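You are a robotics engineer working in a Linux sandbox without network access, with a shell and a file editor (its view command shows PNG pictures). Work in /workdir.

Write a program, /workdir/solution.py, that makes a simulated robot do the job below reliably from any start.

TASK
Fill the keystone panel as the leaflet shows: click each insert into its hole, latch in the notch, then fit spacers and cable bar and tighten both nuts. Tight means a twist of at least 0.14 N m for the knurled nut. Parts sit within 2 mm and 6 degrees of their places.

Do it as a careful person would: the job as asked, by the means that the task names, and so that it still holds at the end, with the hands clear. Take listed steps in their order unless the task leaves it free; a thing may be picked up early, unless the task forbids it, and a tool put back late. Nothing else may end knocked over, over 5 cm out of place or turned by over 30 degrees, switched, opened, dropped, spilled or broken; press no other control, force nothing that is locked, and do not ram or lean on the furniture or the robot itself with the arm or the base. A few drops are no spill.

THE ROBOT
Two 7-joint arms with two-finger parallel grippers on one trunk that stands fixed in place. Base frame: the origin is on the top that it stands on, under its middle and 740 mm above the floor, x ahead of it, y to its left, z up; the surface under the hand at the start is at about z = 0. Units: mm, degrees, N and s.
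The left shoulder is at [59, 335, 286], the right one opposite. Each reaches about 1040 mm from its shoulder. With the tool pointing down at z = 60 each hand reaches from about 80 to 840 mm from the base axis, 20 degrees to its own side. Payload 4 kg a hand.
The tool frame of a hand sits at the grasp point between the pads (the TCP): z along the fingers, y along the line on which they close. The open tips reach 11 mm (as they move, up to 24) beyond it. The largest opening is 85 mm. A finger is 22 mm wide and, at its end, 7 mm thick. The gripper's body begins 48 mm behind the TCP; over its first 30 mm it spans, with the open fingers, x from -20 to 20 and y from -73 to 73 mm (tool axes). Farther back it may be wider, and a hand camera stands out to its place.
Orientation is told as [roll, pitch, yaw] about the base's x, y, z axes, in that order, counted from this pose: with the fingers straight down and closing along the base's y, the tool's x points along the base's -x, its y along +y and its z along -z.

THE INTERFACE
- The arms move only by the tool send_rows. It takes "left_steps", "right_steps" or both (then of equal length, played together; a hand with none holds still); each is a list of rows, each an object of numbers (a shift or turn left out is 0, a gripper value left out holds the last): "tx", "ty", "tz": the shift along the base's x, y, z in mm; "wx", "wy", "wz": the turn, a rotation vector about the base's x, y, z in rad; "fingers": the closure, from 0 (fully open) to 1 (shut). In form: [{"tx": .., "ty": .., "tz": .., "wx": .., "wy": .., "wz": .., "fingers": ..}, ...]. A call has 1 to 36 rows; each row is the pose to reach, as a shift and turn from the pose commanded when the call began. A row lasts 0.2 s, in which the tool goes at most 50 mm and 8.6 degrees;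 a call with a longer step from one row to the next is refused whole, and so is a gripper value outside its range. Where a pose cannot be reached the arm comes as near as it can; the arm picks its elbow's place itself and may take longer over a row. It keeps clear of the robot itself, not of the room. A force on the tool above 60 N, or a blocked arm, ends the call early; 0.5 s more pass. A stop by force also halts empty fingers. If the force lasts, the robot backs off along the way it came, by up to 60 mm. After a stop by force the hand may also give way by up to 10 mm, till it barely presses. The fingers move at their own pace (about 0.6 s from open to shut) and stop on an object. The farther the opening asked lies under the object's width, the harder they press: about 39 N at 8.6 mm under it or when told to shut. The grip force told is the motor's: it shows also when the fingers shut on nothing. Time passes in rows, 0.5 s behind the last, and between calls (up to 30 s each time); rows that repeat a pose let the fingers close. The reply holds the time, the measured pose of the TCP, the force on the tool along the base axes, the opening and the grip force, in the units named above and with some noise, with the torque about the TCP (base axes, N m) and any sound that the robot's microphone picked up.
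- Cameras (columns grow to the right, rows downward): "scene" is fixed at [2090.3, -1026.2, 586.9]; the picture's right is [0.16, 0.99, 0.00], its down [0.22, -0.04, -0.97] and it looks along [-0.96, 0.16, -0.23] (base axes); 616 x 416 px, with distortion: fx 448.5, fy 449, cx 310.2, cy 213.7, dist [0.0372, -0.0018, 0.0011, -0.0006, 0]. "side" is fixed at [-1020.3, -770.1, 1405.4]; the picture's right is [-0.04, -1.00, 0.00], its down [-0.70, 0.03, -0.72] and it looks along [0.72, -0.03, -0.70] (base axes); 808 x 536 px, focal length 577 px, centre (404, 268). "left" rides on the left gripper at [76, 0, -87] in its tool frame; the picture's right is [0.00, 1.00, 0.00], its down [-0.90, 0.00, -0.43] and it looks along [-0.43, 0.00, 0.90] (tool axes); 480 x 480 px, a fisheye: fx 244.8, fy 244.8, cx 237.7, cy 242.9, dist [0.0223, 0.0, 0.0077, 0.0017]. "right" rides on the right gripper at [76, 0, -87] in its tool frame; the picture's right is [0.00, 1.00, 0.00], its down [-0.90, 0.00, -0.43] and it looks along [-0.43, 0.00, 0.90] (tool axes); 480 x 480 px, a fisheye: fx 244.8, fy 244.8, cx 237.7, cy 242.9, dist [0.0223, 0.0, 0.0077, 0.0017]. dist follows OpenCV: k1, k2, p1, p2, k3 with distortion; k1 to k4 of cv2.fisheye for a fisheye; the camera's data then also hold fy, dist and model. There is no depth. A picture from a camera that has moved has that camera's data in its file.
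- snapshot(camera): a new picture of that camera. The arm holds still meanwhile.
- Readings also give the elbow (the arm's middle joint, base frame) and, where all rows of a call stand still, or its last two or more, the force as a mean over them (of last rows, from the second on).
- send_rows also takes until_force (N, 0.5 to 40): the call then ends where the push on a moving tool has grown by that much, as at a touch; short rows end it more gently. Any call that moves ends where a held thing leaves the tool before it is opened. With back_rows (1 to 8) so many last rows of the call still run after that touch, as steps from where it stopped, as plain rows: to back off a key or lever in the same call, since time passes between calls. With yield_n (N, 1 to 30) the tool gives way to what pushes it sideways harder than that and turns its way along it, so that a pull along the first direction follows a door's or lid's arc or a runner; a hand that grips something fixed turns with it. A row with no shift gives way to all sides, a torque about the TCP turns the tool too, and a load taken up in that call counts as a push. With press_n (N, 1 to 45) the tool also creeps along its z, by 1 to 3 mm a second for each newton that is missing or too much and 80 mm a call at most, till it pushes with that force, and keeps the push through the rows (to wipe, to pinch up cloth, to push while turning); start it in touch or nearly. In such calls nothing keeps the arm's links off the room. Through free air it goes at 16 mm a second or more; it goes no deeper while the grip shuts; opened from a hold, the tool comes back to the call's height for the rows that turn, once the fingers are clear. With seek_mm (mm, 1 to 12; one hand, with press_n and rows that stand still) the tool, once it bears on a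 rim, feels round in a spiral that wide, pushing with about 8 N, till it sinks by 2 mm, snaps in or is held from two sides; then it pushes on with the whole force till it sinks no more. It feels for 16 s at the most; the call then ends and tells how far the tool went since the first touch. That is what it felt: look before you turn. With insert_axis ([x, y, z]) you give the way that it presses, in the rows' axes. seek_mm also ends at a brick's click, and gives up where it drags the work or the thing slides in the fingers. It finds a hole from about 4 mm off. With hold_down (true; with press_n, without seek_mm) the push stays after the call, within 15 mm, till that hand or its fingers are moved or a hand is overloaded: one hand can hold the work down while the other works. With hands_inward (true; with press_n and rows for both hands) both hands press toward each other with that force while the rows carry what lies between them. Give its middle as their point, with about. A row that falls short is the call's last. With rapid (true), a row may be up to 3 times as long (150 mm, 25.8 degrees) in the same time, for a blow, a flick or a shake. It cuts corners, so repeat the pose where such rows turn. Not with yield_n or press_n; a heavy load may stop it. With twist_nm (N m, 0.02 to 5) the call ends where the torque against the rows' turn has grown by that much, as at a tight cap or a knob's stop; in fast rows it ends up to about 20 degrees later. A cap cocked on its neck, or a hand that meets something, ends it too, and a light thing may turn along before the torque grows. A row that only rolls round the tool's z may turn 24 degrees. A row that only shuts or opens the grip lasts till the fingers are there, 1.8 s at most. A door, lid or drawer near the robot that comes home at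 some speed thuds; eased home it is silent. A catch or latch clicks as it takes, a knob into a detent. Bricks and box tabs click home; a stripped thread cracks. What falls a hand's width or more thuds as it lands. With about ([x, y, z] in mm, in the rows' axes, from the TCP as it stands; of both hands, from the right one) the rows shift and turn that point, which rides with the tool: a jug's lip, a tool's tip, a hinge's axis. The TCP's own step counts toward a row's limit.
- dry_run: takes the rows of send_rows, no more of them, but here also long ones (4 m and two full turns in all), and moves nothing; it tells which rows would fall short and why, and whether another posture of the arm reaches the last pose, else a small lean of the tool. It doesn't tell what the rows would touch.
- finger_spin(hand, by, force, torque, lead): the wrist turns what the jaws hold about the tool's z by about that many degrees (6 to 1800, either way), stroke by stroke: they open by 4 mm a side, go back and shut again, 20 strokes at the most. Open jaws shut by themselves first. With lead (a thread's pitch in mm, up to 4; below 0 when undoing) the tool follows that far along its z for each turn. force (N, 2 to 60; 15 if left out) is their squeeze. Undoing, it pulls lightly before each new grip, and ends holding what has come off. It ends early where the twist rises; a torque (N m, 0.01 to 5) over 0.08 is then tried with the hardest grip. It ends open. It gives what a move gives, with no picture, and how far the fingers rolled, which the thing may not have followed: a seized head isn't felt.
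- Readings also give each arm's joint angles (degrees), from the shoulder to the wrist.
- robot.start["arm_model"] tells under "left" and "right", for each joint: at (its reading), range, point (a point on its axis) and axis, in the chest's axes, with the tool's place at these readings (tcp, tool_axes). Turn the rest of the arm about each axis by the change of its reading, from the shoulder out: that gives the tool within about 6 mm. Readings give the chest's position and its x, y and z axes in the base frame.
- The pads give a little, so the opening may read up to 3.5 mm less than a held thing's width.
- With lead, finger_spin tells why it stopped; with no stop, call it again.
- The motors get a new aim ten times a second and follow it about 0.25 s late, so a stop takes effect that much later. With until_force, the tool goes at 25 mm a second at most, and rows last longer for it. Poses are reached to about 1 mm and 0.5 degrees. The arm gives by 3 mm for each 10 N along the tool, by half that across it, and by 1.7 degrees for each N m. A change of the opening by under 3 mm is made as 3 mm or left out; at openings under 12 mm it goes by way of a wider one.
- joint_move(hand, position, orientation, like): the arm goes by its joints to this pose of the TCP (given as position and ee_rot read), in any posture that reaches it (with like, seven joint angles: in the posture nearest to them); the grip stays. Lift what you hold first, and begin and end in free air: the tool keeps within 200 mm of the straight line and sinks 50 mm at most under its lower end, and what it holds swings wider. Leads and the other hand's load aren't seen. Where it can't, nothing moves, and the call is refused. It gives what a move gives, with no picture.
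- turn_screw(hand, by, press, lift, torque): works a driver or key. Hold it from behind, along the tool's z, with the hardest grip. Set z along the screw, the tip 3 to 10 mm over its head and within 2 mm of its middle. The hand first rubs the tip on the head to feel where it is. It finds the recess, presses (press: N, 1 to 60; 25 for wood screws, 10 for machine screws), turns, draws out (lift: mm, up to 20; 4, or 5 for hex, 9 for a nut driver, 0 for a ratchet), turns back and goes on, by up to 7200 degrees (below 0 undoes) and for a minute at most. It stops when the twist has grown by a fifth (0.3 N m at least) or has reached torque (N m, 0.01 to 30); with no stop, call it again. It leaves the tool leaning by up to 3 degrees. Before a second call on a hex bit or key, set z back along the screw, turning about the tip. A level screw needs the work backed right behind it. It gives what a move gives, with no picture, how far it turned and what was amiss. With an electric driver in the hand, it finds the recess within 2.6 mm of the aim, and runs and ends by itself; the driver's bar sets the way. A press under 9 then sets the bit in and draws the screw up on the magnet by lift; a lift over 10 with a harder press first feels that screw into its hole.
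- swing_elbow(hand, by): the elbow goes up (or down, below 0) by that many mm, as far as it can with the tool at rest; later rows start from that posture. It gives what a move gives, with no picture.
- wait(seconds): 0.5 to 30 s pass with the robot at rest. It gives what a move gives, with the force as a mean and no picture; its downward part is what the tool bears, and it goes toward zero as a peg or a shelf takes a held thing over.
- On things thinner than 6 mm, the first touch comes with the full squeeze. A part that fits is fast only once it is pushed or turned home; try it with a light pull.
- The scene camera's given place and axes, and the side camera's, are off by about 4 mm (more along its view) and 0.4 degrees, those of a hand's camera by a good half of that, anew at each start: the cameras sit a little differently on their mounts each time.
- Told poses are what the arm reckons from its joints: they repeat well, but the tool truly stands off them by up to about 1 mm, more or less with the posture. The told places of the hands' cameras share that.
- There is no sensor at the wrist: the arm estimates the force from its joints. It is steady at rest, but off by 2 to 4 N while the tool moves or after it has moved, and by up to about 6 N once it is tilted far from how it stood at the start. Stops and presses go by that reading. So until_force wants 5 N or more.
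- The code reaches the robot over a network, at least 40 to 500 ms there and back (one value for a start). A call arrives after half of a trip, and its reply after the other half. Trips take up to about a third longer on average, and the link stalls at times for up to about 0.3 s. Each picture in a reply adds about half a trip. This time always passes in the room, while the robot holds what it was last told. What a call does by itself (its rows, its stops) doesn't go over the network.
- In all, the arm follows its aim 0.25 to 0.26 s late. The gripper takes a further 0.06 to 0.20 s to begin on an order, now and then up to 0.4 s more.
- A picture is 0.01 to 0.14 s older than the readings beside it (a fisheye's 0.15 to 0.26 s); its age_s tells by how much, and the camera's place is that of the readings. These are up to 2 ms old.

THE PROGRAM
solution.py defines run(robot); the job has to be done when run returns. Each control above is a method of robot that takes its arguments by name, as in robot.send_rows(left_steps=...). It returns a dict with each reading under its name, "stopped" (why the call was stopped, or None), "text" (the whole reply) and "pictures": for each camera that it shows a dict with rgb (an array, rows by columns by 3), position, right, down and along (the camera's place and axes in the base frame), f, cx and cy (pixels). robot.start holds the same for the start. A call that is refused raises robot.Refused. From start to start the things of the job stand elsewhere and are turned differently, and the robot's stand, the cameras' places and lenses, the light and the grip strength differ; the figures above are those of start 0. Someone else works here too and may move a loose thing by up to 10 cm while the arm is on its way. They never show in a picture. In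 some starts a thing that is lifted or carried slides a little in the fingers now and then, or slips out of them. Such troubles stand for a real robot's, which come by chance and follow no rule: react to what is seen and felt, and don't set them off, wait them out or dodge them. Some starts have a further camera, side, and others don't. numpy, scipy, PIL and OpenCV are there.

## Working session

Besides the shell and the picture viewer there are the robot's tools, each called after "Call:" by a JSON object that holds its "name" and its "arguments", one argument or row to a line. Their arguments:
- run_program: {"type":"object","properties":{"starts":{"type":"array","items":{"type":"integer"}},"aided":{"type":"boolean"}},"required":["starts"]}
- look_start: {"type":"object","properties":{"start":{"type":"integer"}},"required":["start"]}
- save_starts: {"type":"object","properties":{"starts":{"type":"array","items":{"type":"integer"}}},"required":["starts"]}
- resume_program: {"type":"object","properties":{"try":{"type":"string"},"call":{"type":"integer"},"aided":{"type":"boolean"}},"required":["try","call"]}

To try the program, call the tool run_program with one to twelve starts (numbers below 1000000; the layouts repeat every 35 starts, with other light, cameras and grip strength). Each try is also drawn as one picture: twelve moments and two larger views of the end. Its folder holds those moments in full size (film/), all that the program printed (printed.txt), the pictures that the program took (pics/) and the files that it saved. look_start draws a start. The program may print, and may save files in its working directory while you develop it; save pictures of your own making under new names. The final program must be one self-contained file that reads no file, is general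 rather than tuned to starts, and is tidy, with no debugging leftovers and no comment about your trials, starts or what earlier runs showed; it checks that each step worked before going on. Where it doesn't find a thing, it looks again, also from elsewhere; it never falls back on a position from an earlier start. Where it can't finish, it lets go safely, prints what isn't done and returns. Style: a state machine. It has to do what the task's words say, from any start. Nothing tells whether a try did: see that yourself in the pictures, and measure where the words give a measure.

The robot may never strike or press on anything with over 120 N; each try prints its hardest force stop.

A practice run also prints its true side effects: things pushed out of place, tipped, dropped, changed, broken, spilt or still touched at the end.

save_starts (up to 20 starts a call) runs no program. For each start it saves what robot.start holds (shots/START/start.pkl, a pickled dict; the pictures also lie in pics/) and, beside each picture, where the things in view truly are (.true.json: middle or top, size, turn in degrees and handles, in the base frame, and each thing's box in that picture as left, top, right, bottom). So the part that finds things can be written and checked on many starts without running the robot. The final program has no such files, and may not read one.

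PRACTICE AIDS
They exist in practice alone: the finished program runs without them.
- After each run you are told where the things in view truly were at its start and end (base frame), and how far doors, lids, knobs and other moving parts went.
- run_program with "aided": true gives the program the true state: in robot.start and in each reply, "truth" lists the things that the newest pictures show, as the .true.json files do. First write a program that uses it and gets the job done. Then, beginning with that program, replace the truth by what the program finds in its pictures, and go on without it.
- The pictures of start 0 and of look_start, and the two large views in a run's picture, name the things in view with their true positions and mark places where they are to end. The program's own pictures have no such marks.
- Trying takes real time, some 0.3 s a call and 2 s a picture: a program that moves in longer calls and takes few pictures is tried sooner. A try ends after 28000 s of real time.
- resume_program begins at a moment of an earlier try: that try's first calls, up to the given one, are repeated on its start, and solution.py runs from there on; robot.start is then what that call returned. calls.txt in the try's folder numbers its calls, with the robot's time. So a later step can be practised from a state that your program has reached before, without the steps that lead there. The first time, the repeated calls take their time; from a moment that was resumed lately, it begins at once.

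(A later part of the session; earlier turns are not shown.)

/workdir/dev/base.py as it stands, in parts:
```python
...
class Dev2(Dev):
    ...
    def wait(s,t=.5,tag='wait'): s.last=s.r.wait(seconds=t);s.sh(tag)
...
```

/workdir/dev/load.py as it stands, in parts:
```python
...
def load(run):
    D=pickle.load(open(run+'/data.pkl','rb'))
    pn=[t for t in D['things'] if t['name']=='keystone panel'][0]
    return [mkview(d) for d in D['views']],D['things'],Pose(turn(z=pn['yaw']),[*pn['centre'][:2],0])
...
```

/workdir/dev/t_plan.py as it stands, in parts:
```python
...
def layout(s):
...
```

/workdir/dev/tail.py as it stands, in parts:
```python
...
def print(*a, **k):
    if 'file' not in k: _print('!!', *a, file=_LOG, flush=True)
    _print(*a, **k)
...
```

```bash
cd /workdir && d=$(ls -d runs/019*start14); grep -v claim $d/log.txt | sed -n 1,75p | cut -c1-330
```

```text
PREPARE  call 0 pic 0 t 0 cpu 0 right J[ -29   18   15   86   -5   76 -135]
FIND_PANEL  call 4 pic 0 t 8.5 cpu 0 right J[ -29   18   15   83   -5   80 -136]
    panel [ 227.88 -294.67   -0.01] -44.9 (np.float64(0.597090777159248), np.float64(388.0))
SURVEY  call 8 pic 1 t 18.3 cpu 2 right J[-10  17 -38  88  10  79  61]
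    calibrated right 7 [ 225.87 -296.94   -0.2 ] -45.03 [-0.77 -0.57 -3.17] (np.float64(0.6552430518238505), np.float64(2342.0))
    survey 10 [('blu', (284, -74, 9)), ('gre', (-279, -64, 10)), ('yel', (-140, 73, 31)), ('coa', (28, 74, 31)), ('ora', (-211, 145, 23)), ('red', (237, -65, 9)), ('pur', (-85, -60, 9)), ('bla', (-154, 139, 22)), ('spa', (144, -95, 20)), ('spa', (275, -36, 34)), ('cab', (0, 136, 26)), ('nut', (77, 74, 22)), ('nut', (303, 77, 8))
CHOOSE  call 59 pic 18 t 84.2 cpu 13 right J[  84   20    5  115   -2   44 -138]
LOCATE purple jack call 59 pic 18 t 84.2 cpu 13 right J[  84   20    5  115   -2   44 -138]
!! LOCATE: row 1 steps farther than a row can; nothing moved
RECOVER purple jack call 68 pic 20 t 109.2 cpu 14 right J[  17   -1   29  114    3  102 -176]
SURVEY purple jack call 70 pic 20 t 112.3 cpu 14 right J[  17   -1   29  112    3  104 -176]
    straightened [ -16.3   18.9   -0.7   74.4    0.3   86.6 -109.5]
    survey 10 [('blu', (284, -74, 8)), ('gre', (-279, -65, 9)), ('yel', (-140, 74, 31)), ('coa', (28, 74, 31)), ('ora', (-212, 145, 23)), ('red', (237, -65, 9)), ('pur', (-85, -61, 9)), ('bla', (-154, 139, 22)), ('spa', (144, -95, 20)), ('spa', (275, -36, 34)), ('cab', (0, 136, 25)), ('nut', (77, 74, 21)), ('nut', (303, 77, 7))]
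CHOOSE purple jack call 103 pic 30 t 163.6 cpu 23 right J[  73   23  -11  111    6   47 -147]
LOCATE purple jack call 103 pic 30 t 163.6 cpu 23 right J[  73   23  -11  111    6   47 -147]
    sighting [-84.9 -60.2   8.2] tilt 90 yaw 128 e 0.49 f 1.30 lead 137 err [-0.8 -0.4 -0.8] true tilt 90 yaw 120.0
PLAN purple jack call 114 pic 33 t 197.4 cpu 24 right J[   0  -55 -119  128  -17   57 -119]
    change to left left out 2 pick [ 120. -282.   29. -143.  -25.] place [ 379. -344.   43.  255.  -25.] w 34 o 46 c 13.0
!! PLAN: the right arm has no clear way
RECOVER purple jack call 114 pic 33 t 197.4 cpu 27 right J[   0  -55 -119  128  -17   57 -119]
SURVEY purple jack call 116 pic 33 t 204.2 cpu 27 right J[   0  -54 -118  128  -16   59 -119]
    straightened [ -15.    18.9    1.4   74.4   -0.7   86.7 -108.7]
    straightened [ -15.6   19.     0.6   74.3   -0.4   86.8 -109. ]
    straightened [ -14.    18.8    2.8   74.7   -1.    86.4 -108.5]
    survey 10 [('blu', (284, -74, 8)), ('gre', (-279, -65, 9)), ('yel', (-140, 73, 31)), ('coa', (28, 74, 31)), ('ora', (-212, 144, 22)), ('red', (237, -65, 9)), ('pur', (-85, -61, 9)), ('bla', (-154, 139, 22)), ('spa', (144, -96, 20)), ('spa', (275, -36, 34)), ('cab', (0, 136, 26)), ('nut', (77, 74, 21)), ('nut', (303, 77, 7))]
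CHOOSE purple jack call 156 pic 43 t 284.5 cpu 37 right J[  6  41 -81 128  40  44  39]
LOCATE purple jack call 156 pic 43 t 284.5 cpu 37 right J[  6  41 -81 128  40  44  39]
    sighting [-85.  -60.4   8.8] tilt 90 yaw -71 e 0.56 f 1.30 lead 104 err [-1.  -0.5 -0.2] true tilt 90 yaw 120.0
PLAN purple jack call 165 pic 46 t 308.6 cpu 38 right J[-82  81 -72 128  47  76 104]
    change to left left out 2 pick [ 123. -280.   29. -143.  -25.] place [ 380. -341.   43.  255.  -25.] w 34 o 46 c 12.4
    calibrated left 7 [ 227.33 -296.94   -0.01] -44.92 [ 1.43  1.1  -1.79] (np.float64(0.6796569624094633), np.float64(2277.0))
LOCATE purple jack call 189 pic 53 t 348.1 cpu 42 left J[ 90  63  38  54 -35  73 -74]
    sighting [-85.  -60.4   8.7] tilt 91 yaw -86 e 0.56 f 1.36 lead 130 err [ 0.5 -0.7 -0.3] true tilt 90 yaw 120.0
PLAN purple jack call 200 pic 56 t 370.0 cpu 44 left J[68 57 -7 61 -9 55 68]
    move left out 2 pick [ 129. -276.   32. -143.  -25.] place [ 368. -350.   46.  255.  -26.] w 34 o 46 c 8.6
PICK purple jack call 204 pic 56 t 385.6 cpu 47 left J[ 85  53  25  83 -57  56 -70]
    last look [-0.04  0.09  0.08] 1.32 0.62
    grip 33.9 34.0 [-0.1   0.14  0.28]
SET_DOWN purple jack call 209 pic 57 t 393.4 cpu 47 left J[ 85  52  24  83 -56  55 -70]
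    set down 1.2 0.2
LOCATE purple jack call 215 pic 57 t 404.1 cpu 47 left J[  72   63   36   56  -60   61 -104]
    sighting [140.2  55.4  23. ] tilt 91 yaw -37 e 0.53 f 1.38 lead 185 err [ 0.7  0.3 -0. ] true tilt 90 yaw -156.0
PLAN purple jack call 225 pic 60 t 418.2 cpu 48 left J[ 89  62  33  52 -25  59 -20]
    change to right right out 1 pick [ 377. -360.   41.  164.  -40.] place [ 391. -357.   42.  300.   51.] w 20 o 34 c 11.3
!! PLAN: the left arm has no clear way
RECOVER purple jack call 225 pic 60 t 418.2 cpu 49 left J[ 89  62  33  52 -25  59 -20]
SURVEY purple jack call 227 pic 60 t 422.7 cpu 49 left J[ 89  62  33  51 -25  60 -20]
!! SURVEY: the left arm has no clear way
RECOVER purple jack call 227 pic 60 t 422.7 cpu 49 left J[ 89  62  33  51 -25  60 -20]
SURVEY purple jack call 229 pic 60 t 425.6 cpu 49 left J[ 90  61  34  50 -24  62 -21]
!! SURVEY: the left arm has no clear way
RECOVER purple jack call 229 pic 60 t 425.6 cpu 49 left J[ 90  61  34  50 -24  62 -21]
SURVEY purple jack call 231 pic 60 t 428.4 cpu 49 left J[ 89  60  33  50 -24  63 -21]
!! SURVEY: the left arm has no clear way
RECOVER purple jack call 231 pic 60 t 428.4 cpu 49 left J[ 89  60  33  50 -24  63 -21]
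SURVEY purple jack call 233 pic 60 t 431.3 cpu 49 left J[ 89  60  33  49 -24  64 -21]
!! SURVEY: the left arm has no clear way
RECOVER purple jack call 233 pic 60 t 431.3 cpu 50 left J[ 89  60  33  49 -24  64 -21]
SURVEY purple jack call 235 pic 60 t 434.1 cpu 50 left J[ 89  59  33  48 -24  65 -21]
!! SURVEY: the left arm has no clear way
RECOVER purple jack call 235 pic 60 t 434.1 cpu 50 left J[ 89  59  33  48 -24  65 -21]
SURVEY purple jack call 237 pic 60 t 437.0 cpu 50 left J[ 89  59  33  47 -23  66 -21]
!! SURVEY: the left arm has no clear way
RECOVER purple jack call 237 pic 60 t 437.0 cpu 50 left J[ 89  59  33  47 -23  66 -21]
SURVEY purple jack call 239 pic 60 t 440.0 cpu 50 left J[ 89  58  34  46 -23  68 -22]
!! SURVEY: the left arm has no clear way
RECOVER purple jack call 239 pic 60 t 440.0 cpu 50 left J[ 89  58  34  46 -23  68 -22]
SURVEY purple jack call 241 pic 60 t 442.8 cpu 50 left J[ 88  58  34  45 -23  69 -22]
!! SURVEY: the left arm has no clear way
RECOVER purple jack call 241 pic 60 t 442.8 cpu 50 left J[ 88  58  34  45 -23  69 -22]
SURVEY purple jack call 243 pic 60 t 445.8 cpu 50 left J[ 88  58  34  44 -22  70 -22]
!! SURVEY: the left arm has no clear way
RECOVER purple jack call 243 pic 60 t 445.8 cpu 51 left J[ 88  58  34  44 -22  70 -22]
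SURVEY purple jack call 245 pic 60 t 448.9 cpu 51 left J[ 88  57  34  43 -22  72 -22]
!! SURVEY: the left arm has no clear way
```

```bash
cd /workdir && d=$(ls -d runs/019*start30); grep " dry " $d/log.txt | cut -c1-400 | awk 'NR%4==1' | head -14; d=$(ls -d runs/019*start14); grep " dry " $d/log.txt | cut -c1-400
```

```text
    dry left [377. 653. 311. -91.   0.] [ 66.6  69.2  43.8  25.9 -31.9  78.8 -34.5] left hand would fall short: row 4, 5, 6, 7, 8 (row 4: joint 4 at its end (1 is at the shoulder); short by 24.0 mm and 0.0 degrees; another posture of the arm reaches the last pose)
    dry left [377. 653. 311. -91.   0.] [ 65.6  68.9  43.6  22.1 -31.5  82.2 -35.4] left hand would fall short: row 3, 4, 5, 6, 7, 8 (row 3: joint 4 at its end (1 is at the shoulder); short by 12.0 mm and 0.0 degrees; another posture of the arm reaches the last pose)
    dry left [377. 653. 311. -91.   0.] [ 63.7  69.6  43.6  15.3 -31.3  87.3 -37.3] left hand would fall short: row 2, 3, 4, 5, 6, 7 (row 2: joint 4 at its end (1 is at the shoulder); short by 9.0 mm and 0.0 degrees; another posture of the arm reaches the last pose)
    dry left [377. 653. 311. -91.   0.] [ 61.7  69.9  43.    9.3 -31.6  91.4 -38.7] left hand would fall short: row 2, 3, 4, 5, 6, 7 (row 2: joint 4 at its end (1 is at the shoulder); short by 23.0 mm and 0.0 degrees; another posture of the arm reaches the last pose)
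    dry left [377. 653. 311. -91.   0.] [ 59.8  70.7  48.6   2.  -37.5  96.2 -40.8] left hand would fall short: row 1, 2, 3, 4, 5, 6 (row 1: joint 4 at its end (1 is at the shoulder); short by 12.0 mm and 0.0 degrees; another posture of the arm reaches the last pose)
    dry left [377. 653. 311. -91.   0.] [ 59.6  70.1  48.5   1.5 -37.5  97.  -40.8] left hand would fall short: row 1, 2, 3, 4, 5, 6 (row 1: joint 4 at its end (1 is at the shoulder); short by 12.0 mm and 1.0 degrees; another posture of the arm reaches the last pose)
    dry left [377. 653. 311. -91.   0.] [ 60.1  69.1  52.9   2.4 -41.6  97.2 -40.3] left hand would fall short: row 1, 2, 3, 4, 5 (row 1: joint 4 at its end (1 is at the shoulder); short by 12.0 mm and 1.0 degrees; another posture of the arm reaches the last pose)
    dry left [377. 653. 311. -91.   0.] [ 60.2  68.5  55.3   2.  -43.4  97.9 -40.3] left hand would fall short: row 1, 2, 3, 4, 5 (row 1: joint 4 at its end (1 is at the shoulder); short by 12.0 mm and 0.0 degrees; another posture of the arm reaches the last pose)
    dry left [377. 653. 311. -91.   0.] [ 60.3  67.7  57.5   2.  -45.4  98.4 -40.2] left hand would fall short: row 1, 2, 3, 4, 5 (row 1: joint 4 at its end (1 is at the shoulder); short by 12.0 mm and 0.0 degrees; another posture of the arm reaches the last pose)
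    dry left [377. 653. 311. -91.   0.] [ 60.4  67.   59.7   2.1 -47.5  98.8 -40. ] left hand would fall short: row 1, 2, 3, 4 (row 1: joint 4 at its end (1 is at the shoulder); short by 12.0 mm and 1.0 degrees; another posture of the arm reaches the last pose)
    dry left [377. 653. 311. -91.   0.] [ 60.6  66.4  62.7   1.8 -50.1  99.5 -39.6] left hand would fall short: row 1, 2, 3, 4 (row 1: joint 4 at its end (1 is at the shoulder); short by 13.0 mm and 0.0 degrees; another posture of the arm reaches the last pose)
    dry left [377. 653. 311. -91.   0.] [ 60.4  65.7  62.6   1.6 -50.1 100.  -39.5] left hand would fall short: row 1, 2, 3 (row 1: joint 4 at its end (1 is at the shoulder); short by 11.0 mm and 1.0 degrees; another posture of the arm reaches the last pose)
    dry left [377. 653. 311. -91.   0.] [ 60.9  64.9  66.6   2.2 -53.6 100.3 -39.2] left hand would fall short: row 1, 2, 3 (row 1: joint 4 at its end (1 is at the shoulder); short by 12.0 mm and 1.0 degrees; another posture of the arm reaches the last pose)
    dry left [377. 653. 311. -91.   0.] [ 60.8  64.7  66.5   1.7 -53.5 100.7 -39.3] left hand would fall short: row 2 (row 2: joint 4 at its end (1 is at the shoulder); short by 20.0 mm and 0.0 degrees; another posture of the arm reaches the last pose)
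    dry left [ 377.  653.  311. -117.    0.] [ 66.1  54.1  14.8  35.9 -17.9 115.3 -14.2] left hand would fall short: row 3, 4, 5 (row 3: joint 6 at its end (1 is at the shoulder); short by 21.0 mm and 2.0 degrees; another posture of the arm reaches the last pose)
    dry left [ 377.  653.  311. -117.    0.] [ 66.1  54.1  14.8  35.9 -17.9 115.3 -14.2] left hand would fall short: row 2, 3, 4, 5, 6, 7, 8 (row 2: joint 6 at its end (1 is at the shoulder); short by 21.0 mm and 0.0 degrees; another posture of the arm reaches the last pose)
    dry left [ 377.  653.  311. -118.    0.] [ 65.9  54.2  14.7  33.8 -18.1 117.3 -14.7] left hand would fall short: row 2, 3, 4 (row 2: joint 6 at its end (1 is at the shoulder); short by 21.0 mm and 0.0 degrees; another posture of the arm reaches the last pose)
    dry left [ 377.  653.  311. -118.    0.] [ 65.9  54.2  14.7  33.8 -18.1 117.3 -14.7] left hand would fall short: row 2, 3, 4, 5, 6, 7, 8 (row 2: joint 6 at its end (1 is at the shoulder); short by 32.0 mm and 0.0 degrees; another posture of the arm reaches the last pose)
    dry left [ 377.  653.  311. -117.    0.] [ 59.2  54.6 -10.9  31.5  -0.5 117.5 -22.9] left hand would fall short: row 1, 2, 3, 4 (row 1: joint 6 at its end (1 is at the shoulder); short by 8.0 mm and 1.0 degrees; another posture of the arm reaches the last pose)
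    dry left [ 377.  653.  311. -117.    0.] [ 59.2  54.6 -10.9  31.5  -0.5 117.5 -22.9] left hand would fall short: row 1, 2, 3, 4, 5, 6, 7, 8 (row 1: joint 6 at its end (1 is at the shoulder); short by 8.0 mm and 1.0 degrees; another posture of the arm reaches the last pose)
```

```bash
cd /workdir && python - <<'E'
import pickle,numpy as np
d=pickle.load(open('shots/14/start.pkl','rb'))
for s in('right','left'):
    m=d['arm_model'][s]
    print(s,{k:v for k,v in m.items() if k not in('joints',)} if isinstance(m,dict) else m)
    for j in m.get('joints',[]): print(j)
E
```

```text
right {'at': [-29.32, 18.42, 14.93, 86.25, -4.86, 75.96, -135.33], 'range': [[-175.0, 175.0], [-126.0, 126.0], [-175.0, 175.0], [2.0, 145.0], [-175.0, 175.0], [-117.0, 117.0], [-175.0, 175.0]], 'point': [[60.0, -330.0, -128.3], [57.4, -334.7, 0.0], [112.2, -372.8, 199.6], [174.5, -400.7, 398.7], [322.7, -538.3, 347.6], [395.8, -610.5, 321.9], [396.0, -610.3, 154.5]], 'axis': [[0.0, 0.0, 1.0], [0.4897, 0.8719, 0.0], [-0.2755, 0.1547, -0.9488], [0.6863, 0.7228, -0.0814], [-0.6897, 0.6822, 0.2426], [0.7034, 0.7108, 0.0007], [-0.0005, -0.0006, 1.0]], 'slides': [False, False, False, False, False, False, False], 'tcp': [396.1, -610.2, 12.4], 'tool_axes': [[-1.0, 0.0005, -0.0005], [0.0005, 1.0, 0.0006], [0.0005, 0.0006, -1.0]]}
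left {'at': [36.12, 43.79, -2.3, 45.47, 1.62, 90.74, 142.19], 'range': [[-175.0, 175.0], [-126.0, 126.0], [-175.0, 175.0], [2.0, 145.0], [-175.0, 175.0], [-117.0, 117.0], [-175.0, 175.0]], 'point': [[60.0, 330.0, -128.3], [63.2, 334.3, 0.0], [184.5, 253.7, 151.9], [298.2, 162.8, 304.0], [459.1, 30.2, 306.9], [542.7, -34.8, 308.3], [542.7, -34.9, 140.9]], 'axis': [[0.0, 0.0, -1.0], [0.5895, 0.8078, 0.0], [0.559, -0.4079, 0.7219], [0.6124, 0.7901, -0.0277], [0.7906, -0.6122, 0.0133], [0.6123, 0.7906, 0.0005], [0.0005, 0.0002, -1.0]], 'slides': [False, False, False, False, False, False, False], 'tcp': [542.8, -34.9, -1.2], 'tool_axes': [[-1.0, -0.001, -0.0005], [-0.001, 1.0, 0.0002], [0.0005, 0.0002, -1.0]]}
```

```bash
cd /workdir && d=$(ls -d runs/019*start24); grep -v claim $d/log.txt | tail -32 | cut -c1-200; python - <<'E'
exec(open('/workdir/dev/t_plan.py').read().split("if __name__")[0])
print([(s,*layout(s)[0].p[:2].round().astype(int).tolist(),round(layout(s)[0].yaw)) for s in range(35)])
E
```

```text
    panel [ 0.98  0.17 -0.01] -0.01 [  0.52 106.  ]
    aimed [-0.41 -0.02  2.27  0.1   0.  ]
SLIP_ON spacer call 951 pic 211 t 1223.1 cpu 81 right J[-59  39 -59 114  38  58 -35]
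    entered 5.8 -0.1 [-0.41  0.38]
    down -0.1 6.6
CHECK spacer call 957 pic 211 t 1232.4 cpu 81 right J[-58  40 -58 115  40  56 -36]
    check [113.3   1.   35.9] tilt 0 yaw -45 e 0.54 f -0.05 lead inf err [ 0.7 -0.  -0.1] true tilt 0 yaw 72.0 1.6 0.3
CHOOSE spacer call 963 pic 213 t 1235.7 cpu 81 right J[-66  34 -54 129  30  45 -54]
LOCATE cable bar call 963 pic 213 t 1235.7 cpu 81 right J[-66  34 -54 129  30  45 -54]
PLAN cable bar call 963 pic 213 t 1235.7 cpu 81 right J[-66  34 -54 129  30  45 -54]
    change to left left out 0 pick [ 392. -269.   44.  135.    7.] place [ 295. -364.   80.  135.    7.] w 16 o 28 c 10.8
LOCATE cable bar call 965 pic 213 t 1238.9 cpu 82 left J[ 92 -32 113  82  29  85 -25]
    straightened [-15.3  18.8   0.5  74.5   0.   86.5  -0.1]
PLAN cable bar call 968 pic 213 t 1245.8 cpu 82 left J[-15  19   0  74   0  86   0]
!! There is no way to take the cable bar for now.
CHOOSE cable bar call 968 pic 213 t 1245.8 cpu 82 left J[-15  19   0  74   0  86   0]
LOCATE cable bar call 968 pic 213 t 1245.8 cpu 82 left J[-15  19   0  74   0  86   0]
PLAN cable bar call 968 pic 213 t 1245.8 cpu 82 left J[-15  19   0  74   0  86   0]
    change to right right out 0 pick [ 396. -273.   44.  135.   -7.] place [ 299. -369.   80.  135.   -7.] w 16 o 28 c 4.9
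LOCATE cable bar call 970 pic 213 t 1247.9 cpu 82 right J[-102   28  -51   79   21   83  -37]
PLAN cable bar call 970 pic 213 t 1247.9 cpu 82 right J[-102   28  -51   79   21   83  -37]
!! There is no way to take the cable bar for now.
CHOOSE cable bar call 970 pic 213 t 1247.9 cpu 82 right J[-102   28  -51   79   21   83  -37]
LOCATE cable bar call 970 pic 213 t 1247.9 cpu 82 right J[-102   28  -51   79   21   83  -37]
PLAN cable bar call 970 pic 213 t 1247.9 cpu 82 right J[-102   28  -51   79   21   83  -37]
    change to left left out 0 pick [ 392. -269.   44.  135.    7.] place [ 295. -364.   80.  135.    7.] w 16 o 28 c 10.8
LOCATE cable bar call 972 pic 213 t 1249.0 cpu 82 left J[-37  20  13  81  -5  80   4]
PLAN cable bar call 972 pic 213 t 1249.0 cpu 82 left J[-37  20  13  81  -5  80   4]
!! There is no way to take the cable bar for now.
CHOOSE cable bar call 972 pic 213 t 1249.0 cpu 82 left J[-37  20  13  81  -5  80   4]
LEAVE cable bar call 972 pic 213 t 1249.0 cpu 82 left J[-37  20  13  81  -5  80   4]
!! Not done: cable bar, nut, nut
[(0, 370, -100, 0), (1, 470, -100, 0), (2, 470, -100, 0), (3, 470, -100, 0), (4, 420, -100, 0), (5, 420, -100, 0), (6, 470, -100, 0), (7, 370, -100, 0), (8, 420, -100, 0), (9, 470, -100, 0), (10, 470, -100, 0), (11, 470, -100, 0), (12, 470, -100, 0), (13, 470, -100, 0), (14, 226, -297, -45), (15, 470, -100, 0), (16, 470, -100, 0), (17, 470, -100, 0), (18, 470, -100, 0), (19, 470, -100, 0), (20, 470, -100, 0), (21, 470, -100, 0), (22, 470, -100, 0), (23, 470, -100, 0), (24, 297, -368, -45), (25, 297, -368, -45), (26, 470, -100, 0), (27, 470, -100, 0), (28, 420, -100, 0), (29, 470, -100, 0), (30, 297, -297, -45), (31, 470, -100, 0), (32, 470, -100, 0), (33, 470, -100, 0), (34, 470, -100, 0)]
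```

```bash
cd /workdir && grep survey runs/019_start24/log.txt | tail -1 | cut -c1-300; cat > solution.py <<'E'
import numpy as np
def run(robot):
    def show(t,r): print(t, np.round(r['right_joint angles']), np.round(r['right_elbow']), np.round(r['right_position']), np.round(r['right_ee_rot']), r['clock'], r['stopped'], r['text'][:160].replace('\n',' '))
    show('start',robot.wait(seconds=0.5))
    for k in range(2):
        try:
            show('swing',robot.swing_elbow(hand='right',by=250))
        except robot.Refused as e: print('refused',e)
    show('far',robot.send_rows(right_steps=[{'tz':min(40*k,200)} for k in range(1,7)]))
    show('far',robot.send_rows(right_steps=[{'tx':40*k} for k in range(1,22)]))
    show('same',robot.send_rows(right_steps=[{}]))
    show('back',robot.send_rows(right_steps=[{'tx':-40}]))
    show('back',robot.send_rows(right_steps=[{'tx':-40}]))
E
```

```text
    survey 10 [('red', (84, 55, 22)), ('pur', (-195, 74, 23)), ('bla', (-43, 63, 22)), ('spa', (119, 74, 34)), ('spa', (200, -87, 20)), ('cab', (0, 136, 23)), ('nut', (250, 117, 21)), ('nut', (347, 17, 7))]
```

Call:
{"name": "resume_program", "arguments": {
  "try": "019_start14",
  "call": 114
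}}

```text
start 14: the program ran to its end; ended at 218 s after 8 calls; force stops 0; side effects: none; picture: runs/020_start14/film.png
truly, at the start (base frame, mm): bar spacer middle [261.0, -466.0, 20.0], turned 107.0 degrees; bar spacer middle [395.0, -517.0, 34.0], turned 134.0 degrees; cable bar middle [322.0, -201.0, 26.0], turned -45.0 degrees; panel jack middle [375.0, -550.0, 9.0], turned -25.0 degrees; panel jack middle [-16.0, -145.0, 9.0], turned 65.0 degrees; panel jack middle [179.0, -146.0, 31.0], turned -33.0 degrees; coax coupler middle [298.0, -265.0, 31.0], turned -50.0 degrees; panel jack middle [179.0, -45.0, 23.0], turned -104.0 degrees; panel jack middle [348.0, -510.0, 9.0], turned 165.0 degrees; panel jack middle [124.0, -279.0, 9.0], turned 120.0 degrees; blanking insert middle [216.0, -89.0, 23.0], turned -142.0 degrees; knurled nut middle [495.0, -457.0, 8.0], turned -52.0 degrees; knurled nut middle [333.0, -299.0, 22.0], turned 160.0 degrees; keystone panel leaflet middle [412.0, -79.0, 133.0], turned -44.0 degrees; panel work board middle [270.0, -253.0, 14.0], turned -45.0 degrees
truly, at the end (base frame, mm): bar spacer middle [261.0, -466.0, 20.0], turned 107.0 degrees; bar spacer middle [395.0, -517.0, 34.0], turned 134.0 degrees; cable bar middle [322.0, -201.0, 26.0], turned -45.0 degrees; panel jack middle [375.0, -550.0, 9.0], turned -25.0 degrees; panel jack middle [-16.0, -145.0, 9.0], turned 65.0 degrees; panel jack middle [179.0, -146.0, 31.0], turned -33.0 degrees; coax coupler middle [298.0, -265.0, 31.0], turned -50.0 degrees; panel jack middle [179.0, -45.0, 23.0], turned -104.0 degrees; panel jack middle [348.0, -510.0, 9.0], turned 165.0 degrees; panel jack middle [124.0, -279.0, 9.0], turned 120.0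 degrees; blanking insert middle [216.0, -89.0, 23.0], turned -142.0 degrees; knurled nut middle [495.0, -457.0, 8.0], turned -52.0 degrees; knurled nut middle [333.0, -299.0, 22.0], turned 160.0 degrees; keystone panel leaflet middle [412.0, -79.0, 133.0], turned -44.0 degrees
truly, parts that move: brown shipping carton back bottom flap turns from 90 (shut) to 0 (open) degrees: 0 at the start, 0 to 0 on the way, 0 at the end; brown shipping carton left bottom flap turns from 90 (shut) to 0 (open) degrees: 0 at the start, 0 to 0 on the way, 0 at the end
start [  -1.  -54. -120.  128.  -16.   57. -120.] [-284. -341.  529.] [  11. -190.   90.] [  0.  45. 165.] 203.1 None clock: 203.1 left_position: [377.4, 653.2, 310.5] left_ee_rot: [-0.2, 0.0, 114.8] left_ft_force: [-0.4, -1.7, 1.8] left_mean force: [-0.42, -1.62, 1.78] left_to
swing [ -32.  -39. -168.  130.   16.   54. -165.] [-173. -204.  613.] [  11. -191.   90.] [  0.  45. 165.] 206.0 None clock: 206.0 left_position: [377.4, 653.2, 310.6] left_ee_rot: [-0.2, 0.0, 114.8] left_ft_force: [-0.4, -1.7, 1.8] left_torque: [0.42, -0.13, 0.0] left_finger_g
swing [ -32.  -39. -168.  130.   16.   54. -165.] [-173. -204.  613.] [  11. -191.   90.] [  0.  45. 165.] 207.2 None clock: 207.2 left_position: [377.4, 653.2, 310.5] left_ee_rot: [-0.2, 0.0, 114.8] left_ft_force: [-0.4, -1.6, 1.8] left_torque: [0.41, -0.13, -0.02] left_finger
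far [  -8.  -13. -140.  116.   15.   92. -150.] [ -43. -332.  694.] [  12. -190.  290.] [  0.  45. 165.] 209.4 None clock: 209.4 left_position: [377.4, 653.2, 310.5] left_ee_rot: [-0.2, 0.0, 114.8] left_ft_force: [-0.4, -1.7, 1.8] left_torque: [0.42, -0.13, -0.01] left_finger
far [ -2.  59. -63.  54.  91.  68. -68.] [ 416. -354.  508.] [ 851. -190.  290.] [  0.  45. 165.] 214.6 None clock: 214.6 left_position: [377.5, 653.1, 310.6] left_ee_rot: [-0.2, 0.0, 114.8] left_ft_force: [-0.4, -1.7, 1.7] left_torque: [0.41, -0.14, -0.01] left_finger
same [ -3.  59. -63.  55.  91.  68. -68.] [ 416. -355.  509.] [ 851. -190.  290.] [  0.  45. 165.] 215.7 None clock: 215.7 left_position: [377.5, 653.1, 310.5] left_ee_rot: [-0.2, 0.0, 114.8] left_ft_force: [-0.4, -1.6, 1.8] left_mean force: [-0.41, -1.6, 1.69] left_tor
back [ -6.  54. -63.  66.  90.  68. -75.] [ 396. -373.  535.] [ 811. -190.  290.] [  0.  45. 165.] 216.8 None clock: 216.8 left_position: [377.4, 653.3, 310.5] left_ee_rot: [-0.2, 0.0, 114.8] left_ft_force: [-0.4, -1.6, 1.2] left_torque: [0.39, -0.07, 0.04] left_finger_
back [ -9.  51. -65.  75.  91.  68. -82.] [ 379. -388.  554.] [ 772. -191.  290.] [  0.  45. 165.] 217.9 None clock: 217.9 left_position: [377.4, 653.3, 310.5] left_ee_rot: [-0.2, 0.0, 114.8] left_ft_force: [-0.3, -1.5, 1.2] left_torque: [0.36, -0.02, 0.02] left_finger_
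```

```bash
cd /workdir && d=runs/019_start12; sed -n 136,147p $d/log.txt | cut -c1-220; ls $d/pics | sed -n 125,135p | tr '\n' ' '; ls $d/pics | wc -l; cat src/20_camera.py; sed -n '/def cast/,/def outline/p' src/12_shapes.py
```

```text
    entered 2.3 7.5 [ 0.16 -0.02]
    pushed 1.0 0.2 snap
CHECK green jack call 268 pic 62 t 361.7 cpu 36 right J[ 29  31  -6 109   5  40 -38]
    check [-60.7  -0.1  33. ] tilt 2 yaw 2 e 0.51 f 1.29 lead inf err [-0.8  0.8  1. ] true tilt 1 yaw 0.0 1.2 2.8
CHOOSE green jack call 274 pic 64 t 366.1 cpu 36 right J[ 27  29  -6 120 -13  37 -52]
LOCATE blanking insert call 274 pic 64 t 366.1 cpu 36 right J[ 27  29  -6 120 -13  37 -52]
    sighting [-94.7 -63.5   9.1] tilt 89 yaw 132 e 0.42 f 0.99 lead 132 err [0.1 0.4 0.1] true tilt 90 yaw 86.0
PLAN blanking insert call 283 pic 67 t 374.9 cpu 37 right J[ 24  38 -20 116  24  55  -2]
    move right out 1 pick [ 374. -179.   27.  448.  -45.] place [595. -14.  41. 150.  44.] w 20 o 34 c 4.2
PICK blanking insert call 287 pic 67 t 385.0 cpu 38 right J[-29  48 -22 132 -68  30 -12]
!! PICK: the blanking insert has moved
RECOVER blanking insert call 288 pic 68 t 385.0 cpu 38 right J[-29  48 -22 132 -68  30 -12]
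250_right.json 250_right.png 253_right.json 253_right.png 257_right.json 257_right.png 261_right.json 261_right.png 276_right.json 276_right.png 280_right.json 500


# ---------------------------------------------------------------- pictures

PITCH = np.radians(25.5)
CAMERA_MOUNT = Pose([[0, -np.cos(PITCH), -np.sin(PITCH)], [1, 0, 0], [0, -np.sin(PITCH), np.cos(PITCH)]],
                    (75.7, 0, -87.1))
OPEN_GAP, TIP = 85.0, 24.2
TO_COLOUR = np.array([[1 / 3, 1, 0], [1 / 3, -1, -1], [1 / 3, 0, 1]], np.float32)
WOOD = np.array([0.18, 0.25, -0.19])


def tip_length(gap):
    return np.interp(gap, (21, 34, 60, 85), (TIP, 23.2, 19.0, 11.3))


def finger_boxes(gap, tip):
    """The fingers in the tool frame, from the tips back to the hand."""
    inner = gap / 2
    return [Box((-width, width), (side * inner, side * (inner + depth)), zs)
            for width, depth, zs in ((11, 7, (tip - 9, tip)), (11, 13.5, (tip - 34, tip - 9)),
                                     (16, 26, (tip - 52, tip - 32)), (20, min(45, 75 - inner), (-48, tip - 52)))
            for side in (-1, 1)]


def told_camera(picture):
    axes = np.column_stack([picture["right"], picture["down"], picture["along"]])
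    return Pose(Rotation.from_matrix(axes).as_matrix(), picture["position"])


def pick(image, pixels):
    """The image's values at pixel positions of any shape."""
    flat = pixels.reshape(-1, 2).astype(np.float32)
    rows = np.pad(flat, ((0, -len(flat) % 256 + 256), (0, 0))).reshape(-1, 256, 2)
    values = cv2.remap(image, rows, None, cv2.INTER_LINEAR)
    return values.reshape(-1, *image.shape[2:])[:len(flat)].reshape(pixels.shape[:-1] + image.shape[2:])


class View:
    """A picture from a hand's fisheye camera, with the pose of the tool that it was taken from."""

    def __init__(self, picture, tool, mount, gap):
        self.rgb, self.tool, self.mount = np.ascontiguousarray(picture["rgb"]), tool, mount
        self.focal = np.array([picture["f"], picture.get("fy", picture["f"])])
        self.centre = np.array([picture["cx"], picture["cy"]])
        self.bend = np.r_[np.asarray(picture["dist"], float)[::-1], 1.0]
        self.balance, self.scenery = np.zeros(3, np.float32), []
        self.free = cv2.circle(np.zeros(self.rgb.shape[:2], np.uint8), self.centre.astype(int).tolist(), 275, 255, -1)
        self.free[:2] = self.free[365:] = self.free[:, :2] = self.free[:, -2:] = 0
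        for box in finger_boxes(gap, tip_length(gap)):
            hull = cv2.convexHull(self.project(tool(box.skin(12))).round().astype(np.int32))
            cv2.polylines(cv2.fillConvexPoly(self.free, hull, 0), [hull], True, 0, 7)

    @property
    def camera(self):
        return self.tool @ self.mount

    def project(self, points):
        q = self.camera.inverse(points)
        off_axis = np.hypot(q[..., 0], q[..., 1])
        angle = np.arctan2(off_axis, q[..., 2])
        scale = angle * np.polyval(self.bend, np.minimum(angle * angle, 2.0)) / np.maximum(off_axis, 1e-9)
        return self.centre + self.focal * q[..., :2] * scale[..., None]

    def shows(self, pixels):
        return pick(self.free, pixels) > 250

    def colours(self, rgb):
        return np.log(rgb.astype(np.float32) + 8) @ TO_COLOUR - self.balance

    def sample(self, points):
        """The colours at the points, and which of them are in sight."""
        pixels = self.project(points)
        return self.colours(pick(self.rgb, pixels)), self.shows(pixels)

    def balanced(self, panel, others=()):
        """Takes the board and the table as the measure of exposure and colour cast, and marks known things."""
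        points = panel(grid(np.arange(-360, 361, 12), np.arange(-130, 161, 12), [0]))
        points[:, 2] = ground_height(panel, points)
        self.balance[:] = 0
        colours, seen = self.sample(points)
        seen &= (angle_between(self.camera.p - points, UP) < 60) & (points[:, 2] <= BOARD_TOP)
        if seen.sum() > 20:
            self.balance[:] = np.median((colours - WOOD * (points[:, 2:] == 0))[seen], axis=0)
        self.scenery = [(self.mask(pieces), paints) for pieces, paints in [*scenery(panel), *others]]
        return self

    def mask(self, pieces):
        """Where the pieces show in the picture."""
        mask = np.zeros_like(self.free)
        ahead = (self.camera.inverse(pieces)[..., 2] > 0).all(1)
        for corners in self.project(pieces[ahead]).round().astype(np.int32):
            cv2.fillConvexPoly(mask, cv2.convexHull(corners), 255)
        return cv2.dilate(mask, np.ones((5, 5), np.uint8))

    def gains(self, points, paints):
        """For each paint: the logarithm of the odds that it shows at the points rather than the background."""
        pixels = self.project(points)
        colours, seen = self.colours(pick(self.rgb, pixels)), self.shows(pixels)
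        background = np.maximum(np.maximum(likeness(colours, "board"), likeness(colours, "wood")), 0.08)
        covered = np.zeros(seen.shape, bool)
        for mask, own_paints in self.scenery:
            inside = pick(mask, pixels) > 127
            covered |= inside
            for paint in own_paints or [None]:
                background[inside] = np.maximum(background[inside], likeness(colours[inside], paint) if paint else 1)
        gains = {paint: np.clip(np.log((likeness(colours, paint) + 0.02) / background), -1.5, 1.5) for paint in paints}
        return {paint: np.where(covered, np.maximum(gain, -0.3), gain) * seen * TELLING.get(paint, 1)
                for paint, gain in gains.items()}, seen
    def cast(self, eye, rays):
        """The depth and the face at which each ray first meets the shape; -1 is the face of a miss."""
        depth, face, first = np.full(len(rays), np.inf), np.full(len(rays), -1), 0
        for prism in self.prisms:
            rates = prism.normals @ rays.T
            rates[rates == 0] = 1e-9
            hits = (prism.offsets - prism.normals @ eye)[:, None] / rates
            entries = np.where(rates < 0, hits, -np.inf)
            entry = entries.max(0)
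            nearer = (entry < np.where(rates > 0, hits, np.inf).min(0)) & (entry < depth) & (entry > 0)
            depth[nearer], face[nearer] = entry[nearer], first + entries[:, nearer].argmax(0)
            first += len(prism.normals)
        return depth, face

    def outline(self, pose, eye):
```

```bash
cd /workdir && d=runs/019_start12; ls $d/pics/*_right.png | sed -n 66,71p; sed -n 283,290p $d/calls.txt; python - <<'E'
import glob,cv2,numpy as np
f=sorted(glob.glob('/workdir/runs/019_start12/pics/*_right.png'))
f=[x for x in f if int(x.split('/')[-1].split('_')[0])>0]
print(f[64:69])
cv2.imwrite('/workdir/pics/m.png',np.hstack([cv2.imread(x) for x in f[66:68]]))
E
```

```text
runs/019_start12/pics/283_right.png
runs/019_start12/pics/287_right.png
runs/019_start12/pics/291_right.png
runs/019_start12/pics/298_right.png
runs/019_start12/pics/307_right.png
runs/019_start12/pics/310_right.png
283 375.0 s snapshot
284 376.4 s dry_run
285 377.8 s send_rows
286 381.4 s send_rows
287 385.0 s send_rows
288 385.1 s snapshot
289 386.3 s wait
290 388.2 s send_rows
['/workdir/runs/019_start12/pics/283_right.png', '/workdir/runs/019_start12/pics/287_right.png', '/workdir/runs/019_start12/pics/291_right.png', '/workdir/runs/019_start12/pics/298_right.png', '/workdir/runs/019_start12/pics/307_right.png']
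```

View /workdir/pics/m.png

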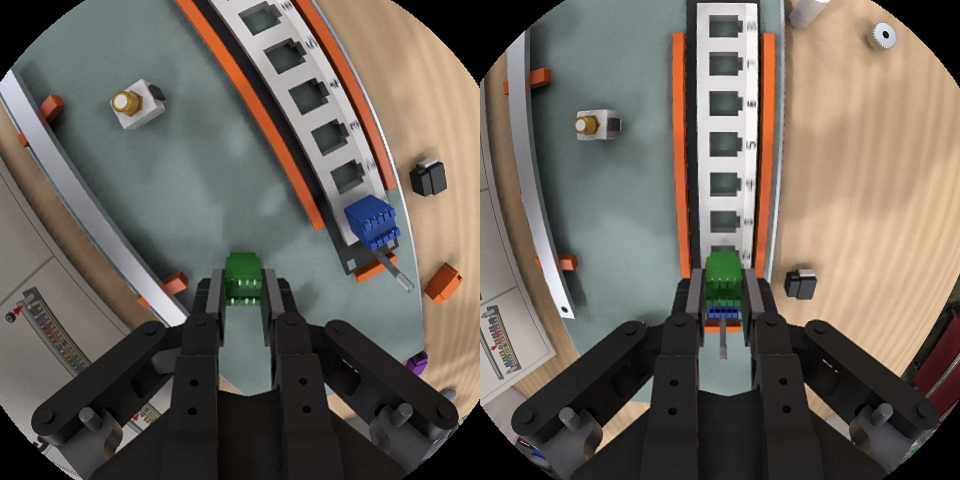

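```bash
cd /workdir && cat > dev/pic.py <<'E'
"""python dev/pic.py TRY n n ... : the n-th snapshots (1-based) side by side"""
import glob,cv2,sys,numpy as np
num=lambda x:int(x.split('/')[-1].split('_')[0])
f=sorted((x for x in glob.glob(f'/workdir/runs/{sys.argv[1]}/pics/*.png') if num(x)>0),key=num)
ims=[cv2.imread(f[int(n)-1]) for n in sys.argv[2:]]
cv2.imwrite('/workdir/pics/m.png',np.hstack(ims));print(len(f),[f[int(n)-1].split('/')[-1] for n in sys.argv[2:]])
E
python dev/pic.py 019_start12 67 68
```

```text
246 ['320_right.png', '325_right.png']
```

View /workdir/pics/m.png

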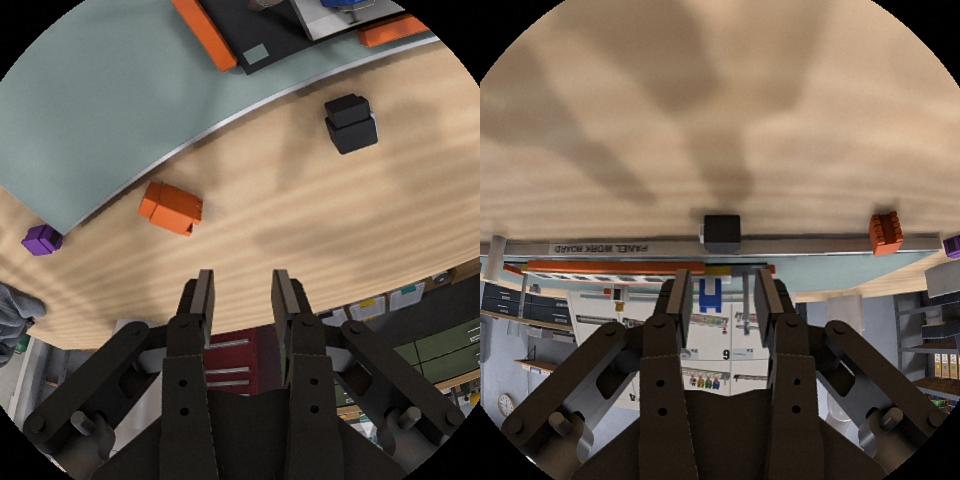

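```bash
cd /workdir && cat runs/019_*/log.txt | grep "last look" | sed 's/.*\] //' | awk '{print $2, $1}' | sort -n | head -12 | tr '\n' ';'; echo; cat runs/019_*/log.txt | grep "last look" | sed 's/.*\] //' | sort -n | head -12 | tr '\n' ';'; echo; cat runs/019_*/log.txt | grep -c "last look"; cat runs/019_*/log.txt | grep "last look" | tr -d '[]' | awk '{d=sqrt($3*$3+$4*$4+$5*$5); print d}' | sort -n | tail -8 | tr '\n' ' '; echo; sed -n 66,80p runs/019_start12/log.txt | grep -v claim | cut -c1-200; grep -B4 -A3 "has moved" runs/019_start24/log.txt | cut -c1-200
```

```text
0.15 0.83;0.22 0.6;0.22 0.93;0.23 1.18;0.24 0.02;0.25 0.15;0.26 1.34;0.3 0.88;0.32 1.1;0.33 1.31;0.34 0.88;0.34 0.99;
0.02 0.24;0.15 0.25;0.22 0.5;0.4 0.37;0.45 0.39;0.51 0.53;0.57 0.42;0.6 0.22;0.6 0.4;0.66 0.66;0.75 0.58;0.79 0.42;
259
0.560892 0.564447 0.579137 0.596238 0.59975 0.692604 0.752396 0.76302 
CHECK blue jack call 137 pic 32 t 192.0 cpu 18 right J[ 40  29   6 112  -5  39 -30]
    check [-84.5  -1.1  32.7] tilt 2 yaw 0 e 0.63 f 1.43 lead inf err [-0.6 -0.2  0.7] true tilt 0 yaw 0.0 1.4 1.8
CHOOSE blue jack call 143 pic 34 t 196.2 cpu 18 right J[ 37  30  -6 118   5  45  -2]
LOCATE green jack call 143 pic 34 t 196.2 cpu 18 right J[ 37  30  -6 118   5  45  -2]
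    sighting [-40.8 -55.8  15.5] tilt 74 yaw -78 e 0.55 f 1.38 lead 154 err [-0.   0.1  1.5] true tilt 74 yaw -78.0
PLAN green jack call 152 pic 37 t 205.7 cpu 20 right J[ 16  35   5 118 -33  47 -30]
    move right out 2 pick [ 435. -164.   37.  124.  -25.] place [430. -21.  46.  90.   2.] w 34 o 43 c 6.7
PICK green jack call 155 pic 37 t 211.8 cpu 21 right J[ 13  40   8 105 -34  54 -37]
    last look [ 0.24  0.19 -0.06] 1.32 0.41
    grip 0.0 34.0 [ 6.35 -2.    5.85]
!! PICK: the fingers did not close on the green jack as planned
RECOVER green jack call 159 pic 38 t 216.9 cpu 21 right J[ 11  43   7 106 -37  49 -33]
SURVEY green jack call 162 pic 38 t 221.5 cpu 21 right J[ 13  38   9 104 -33  56 -39]
    sighting [163.6  34.3  22.8] tilt 91 yaw 120 e 0.64 f 1.43 lead 194 err [-0.2  0.8 -0.2] true tilt 90 yaw 25.0
PLAN red jack call 546 pic 126 t 718.7 cpu 55 right J[-25  44 -10  95  15  67   7]
    move right out 1 pick [ 442. -469.   41.  116.  -40.] place [ 371. -324.   42.  120.   51.] w 20 o 34 c 6.9
PICK red jack call 549 pic 126 t 724.5 cpu 56 right J[-36  55  -3  80 -17  81 -22]
!! PICK: the red jack has moved
RECOVER red jack call 550 pic 127 t 724.5 cpu 56 right J[-36  55  -3  80 -17  81 -22]
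SURVEY red jack call 552 pic 127 t 727.0 cpu 56 right J[-36  52  -3  80 -17  84 -23]
    straightened [ -15.4   18.8    0.8   74.6   -0.3   86.5 -108.7]
```

```bash
cd /workdir && python dev/pic.py 019_start12 37 38; sed -n 154,162p runs/019_start12/calls.txt; grep -v claim runs/019_start12/log.txt | sed -n '/fingers did not close/,+14p' | cut -c1-250; cat runs/019_start12/printed.txt | head -3
```

```text
246 ['178_right.png', '183_right.png']
154 210.2 s send_rows
155 211.8 s send_rows
156 211.9 s snapshot
157 214.1 s send_rows
158 215.3 s send_rows
159 216.9 s send_rows
160 218.1 s wait
161 219.5 s send_rows
162 221.5 s send_rows
!! PICK: the fingers did not close on the green jack as planned
RECOVER green jack call 159 pic 38 t 216.9 cpu 21 right J[ 11  43   7 106 -37  49 -33]
SURVEY green jack call 162 pic 38 t 221.5 cpu 21 right J[ 13  38   9 104 -33  56 -39]
    survey 10 [('gre', (-50, -57, 8)), ('yel', (-140, 74, 31)), ('coa', (28, 74, 31)), ('ora', (-201, -65, 11)), ('red', (218, -66, 9)), ('pur', (-324, -29, 8)), ('bla', (-95, -64, 9)), ('spa', (104, -51, 20)), ('spa', (309, 37, 20)), ('cab', (0, 136
CHOOSE green jack call 192 pic 48 t 243.1 cpu 30 right J[ 96  20  22 123  12  35 -85]
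LOCATE green jack call 192 pic 48 t 243.1 cpu 30 right J[ 96  20  22 123  12  35 -85]
    sighting [-49.4 -55.9  14.6] tilt 90 yaw -64 e 0.52 f 1.36 lead 170 err [ 0.4 -0.1  1.6] true tilt 90 yaw -64.0
PLAN green jack call 201 pic 51 t 261.7 cpu 32 right J[ 32  41  -1 103   0  61  -2]
    move right out 2 pick [ 425. -166.   34.  116.  -25.] place [430. -16.  44.  90.  21.] w 34 o 41 c 3.3
PICK green jack call 204 pic 51 t 271.0 cpu 34 right J[ 13  38  10 111 -40  49 -37]
    last look [ 0.04  0.   -0.09] 1.4 0.57
    grip 34.1 34.0 [-0.03  0.52 -0.44]
SET_DOWN green jack call 209 pic 52 t 277.4 cpu 34 right J[ 13  38  10 111 -41  49 -37]
    set down 1.0 2.2
LOCATE green jack call 215 pic 52 t 286.7 cpu 34 right J[  71   54   42   81  -17   69 -121]
PICK: the fingers did not close on the green jack as planned
PICK: the blanking insert has moved
PICK: the blanking insert has moved
```

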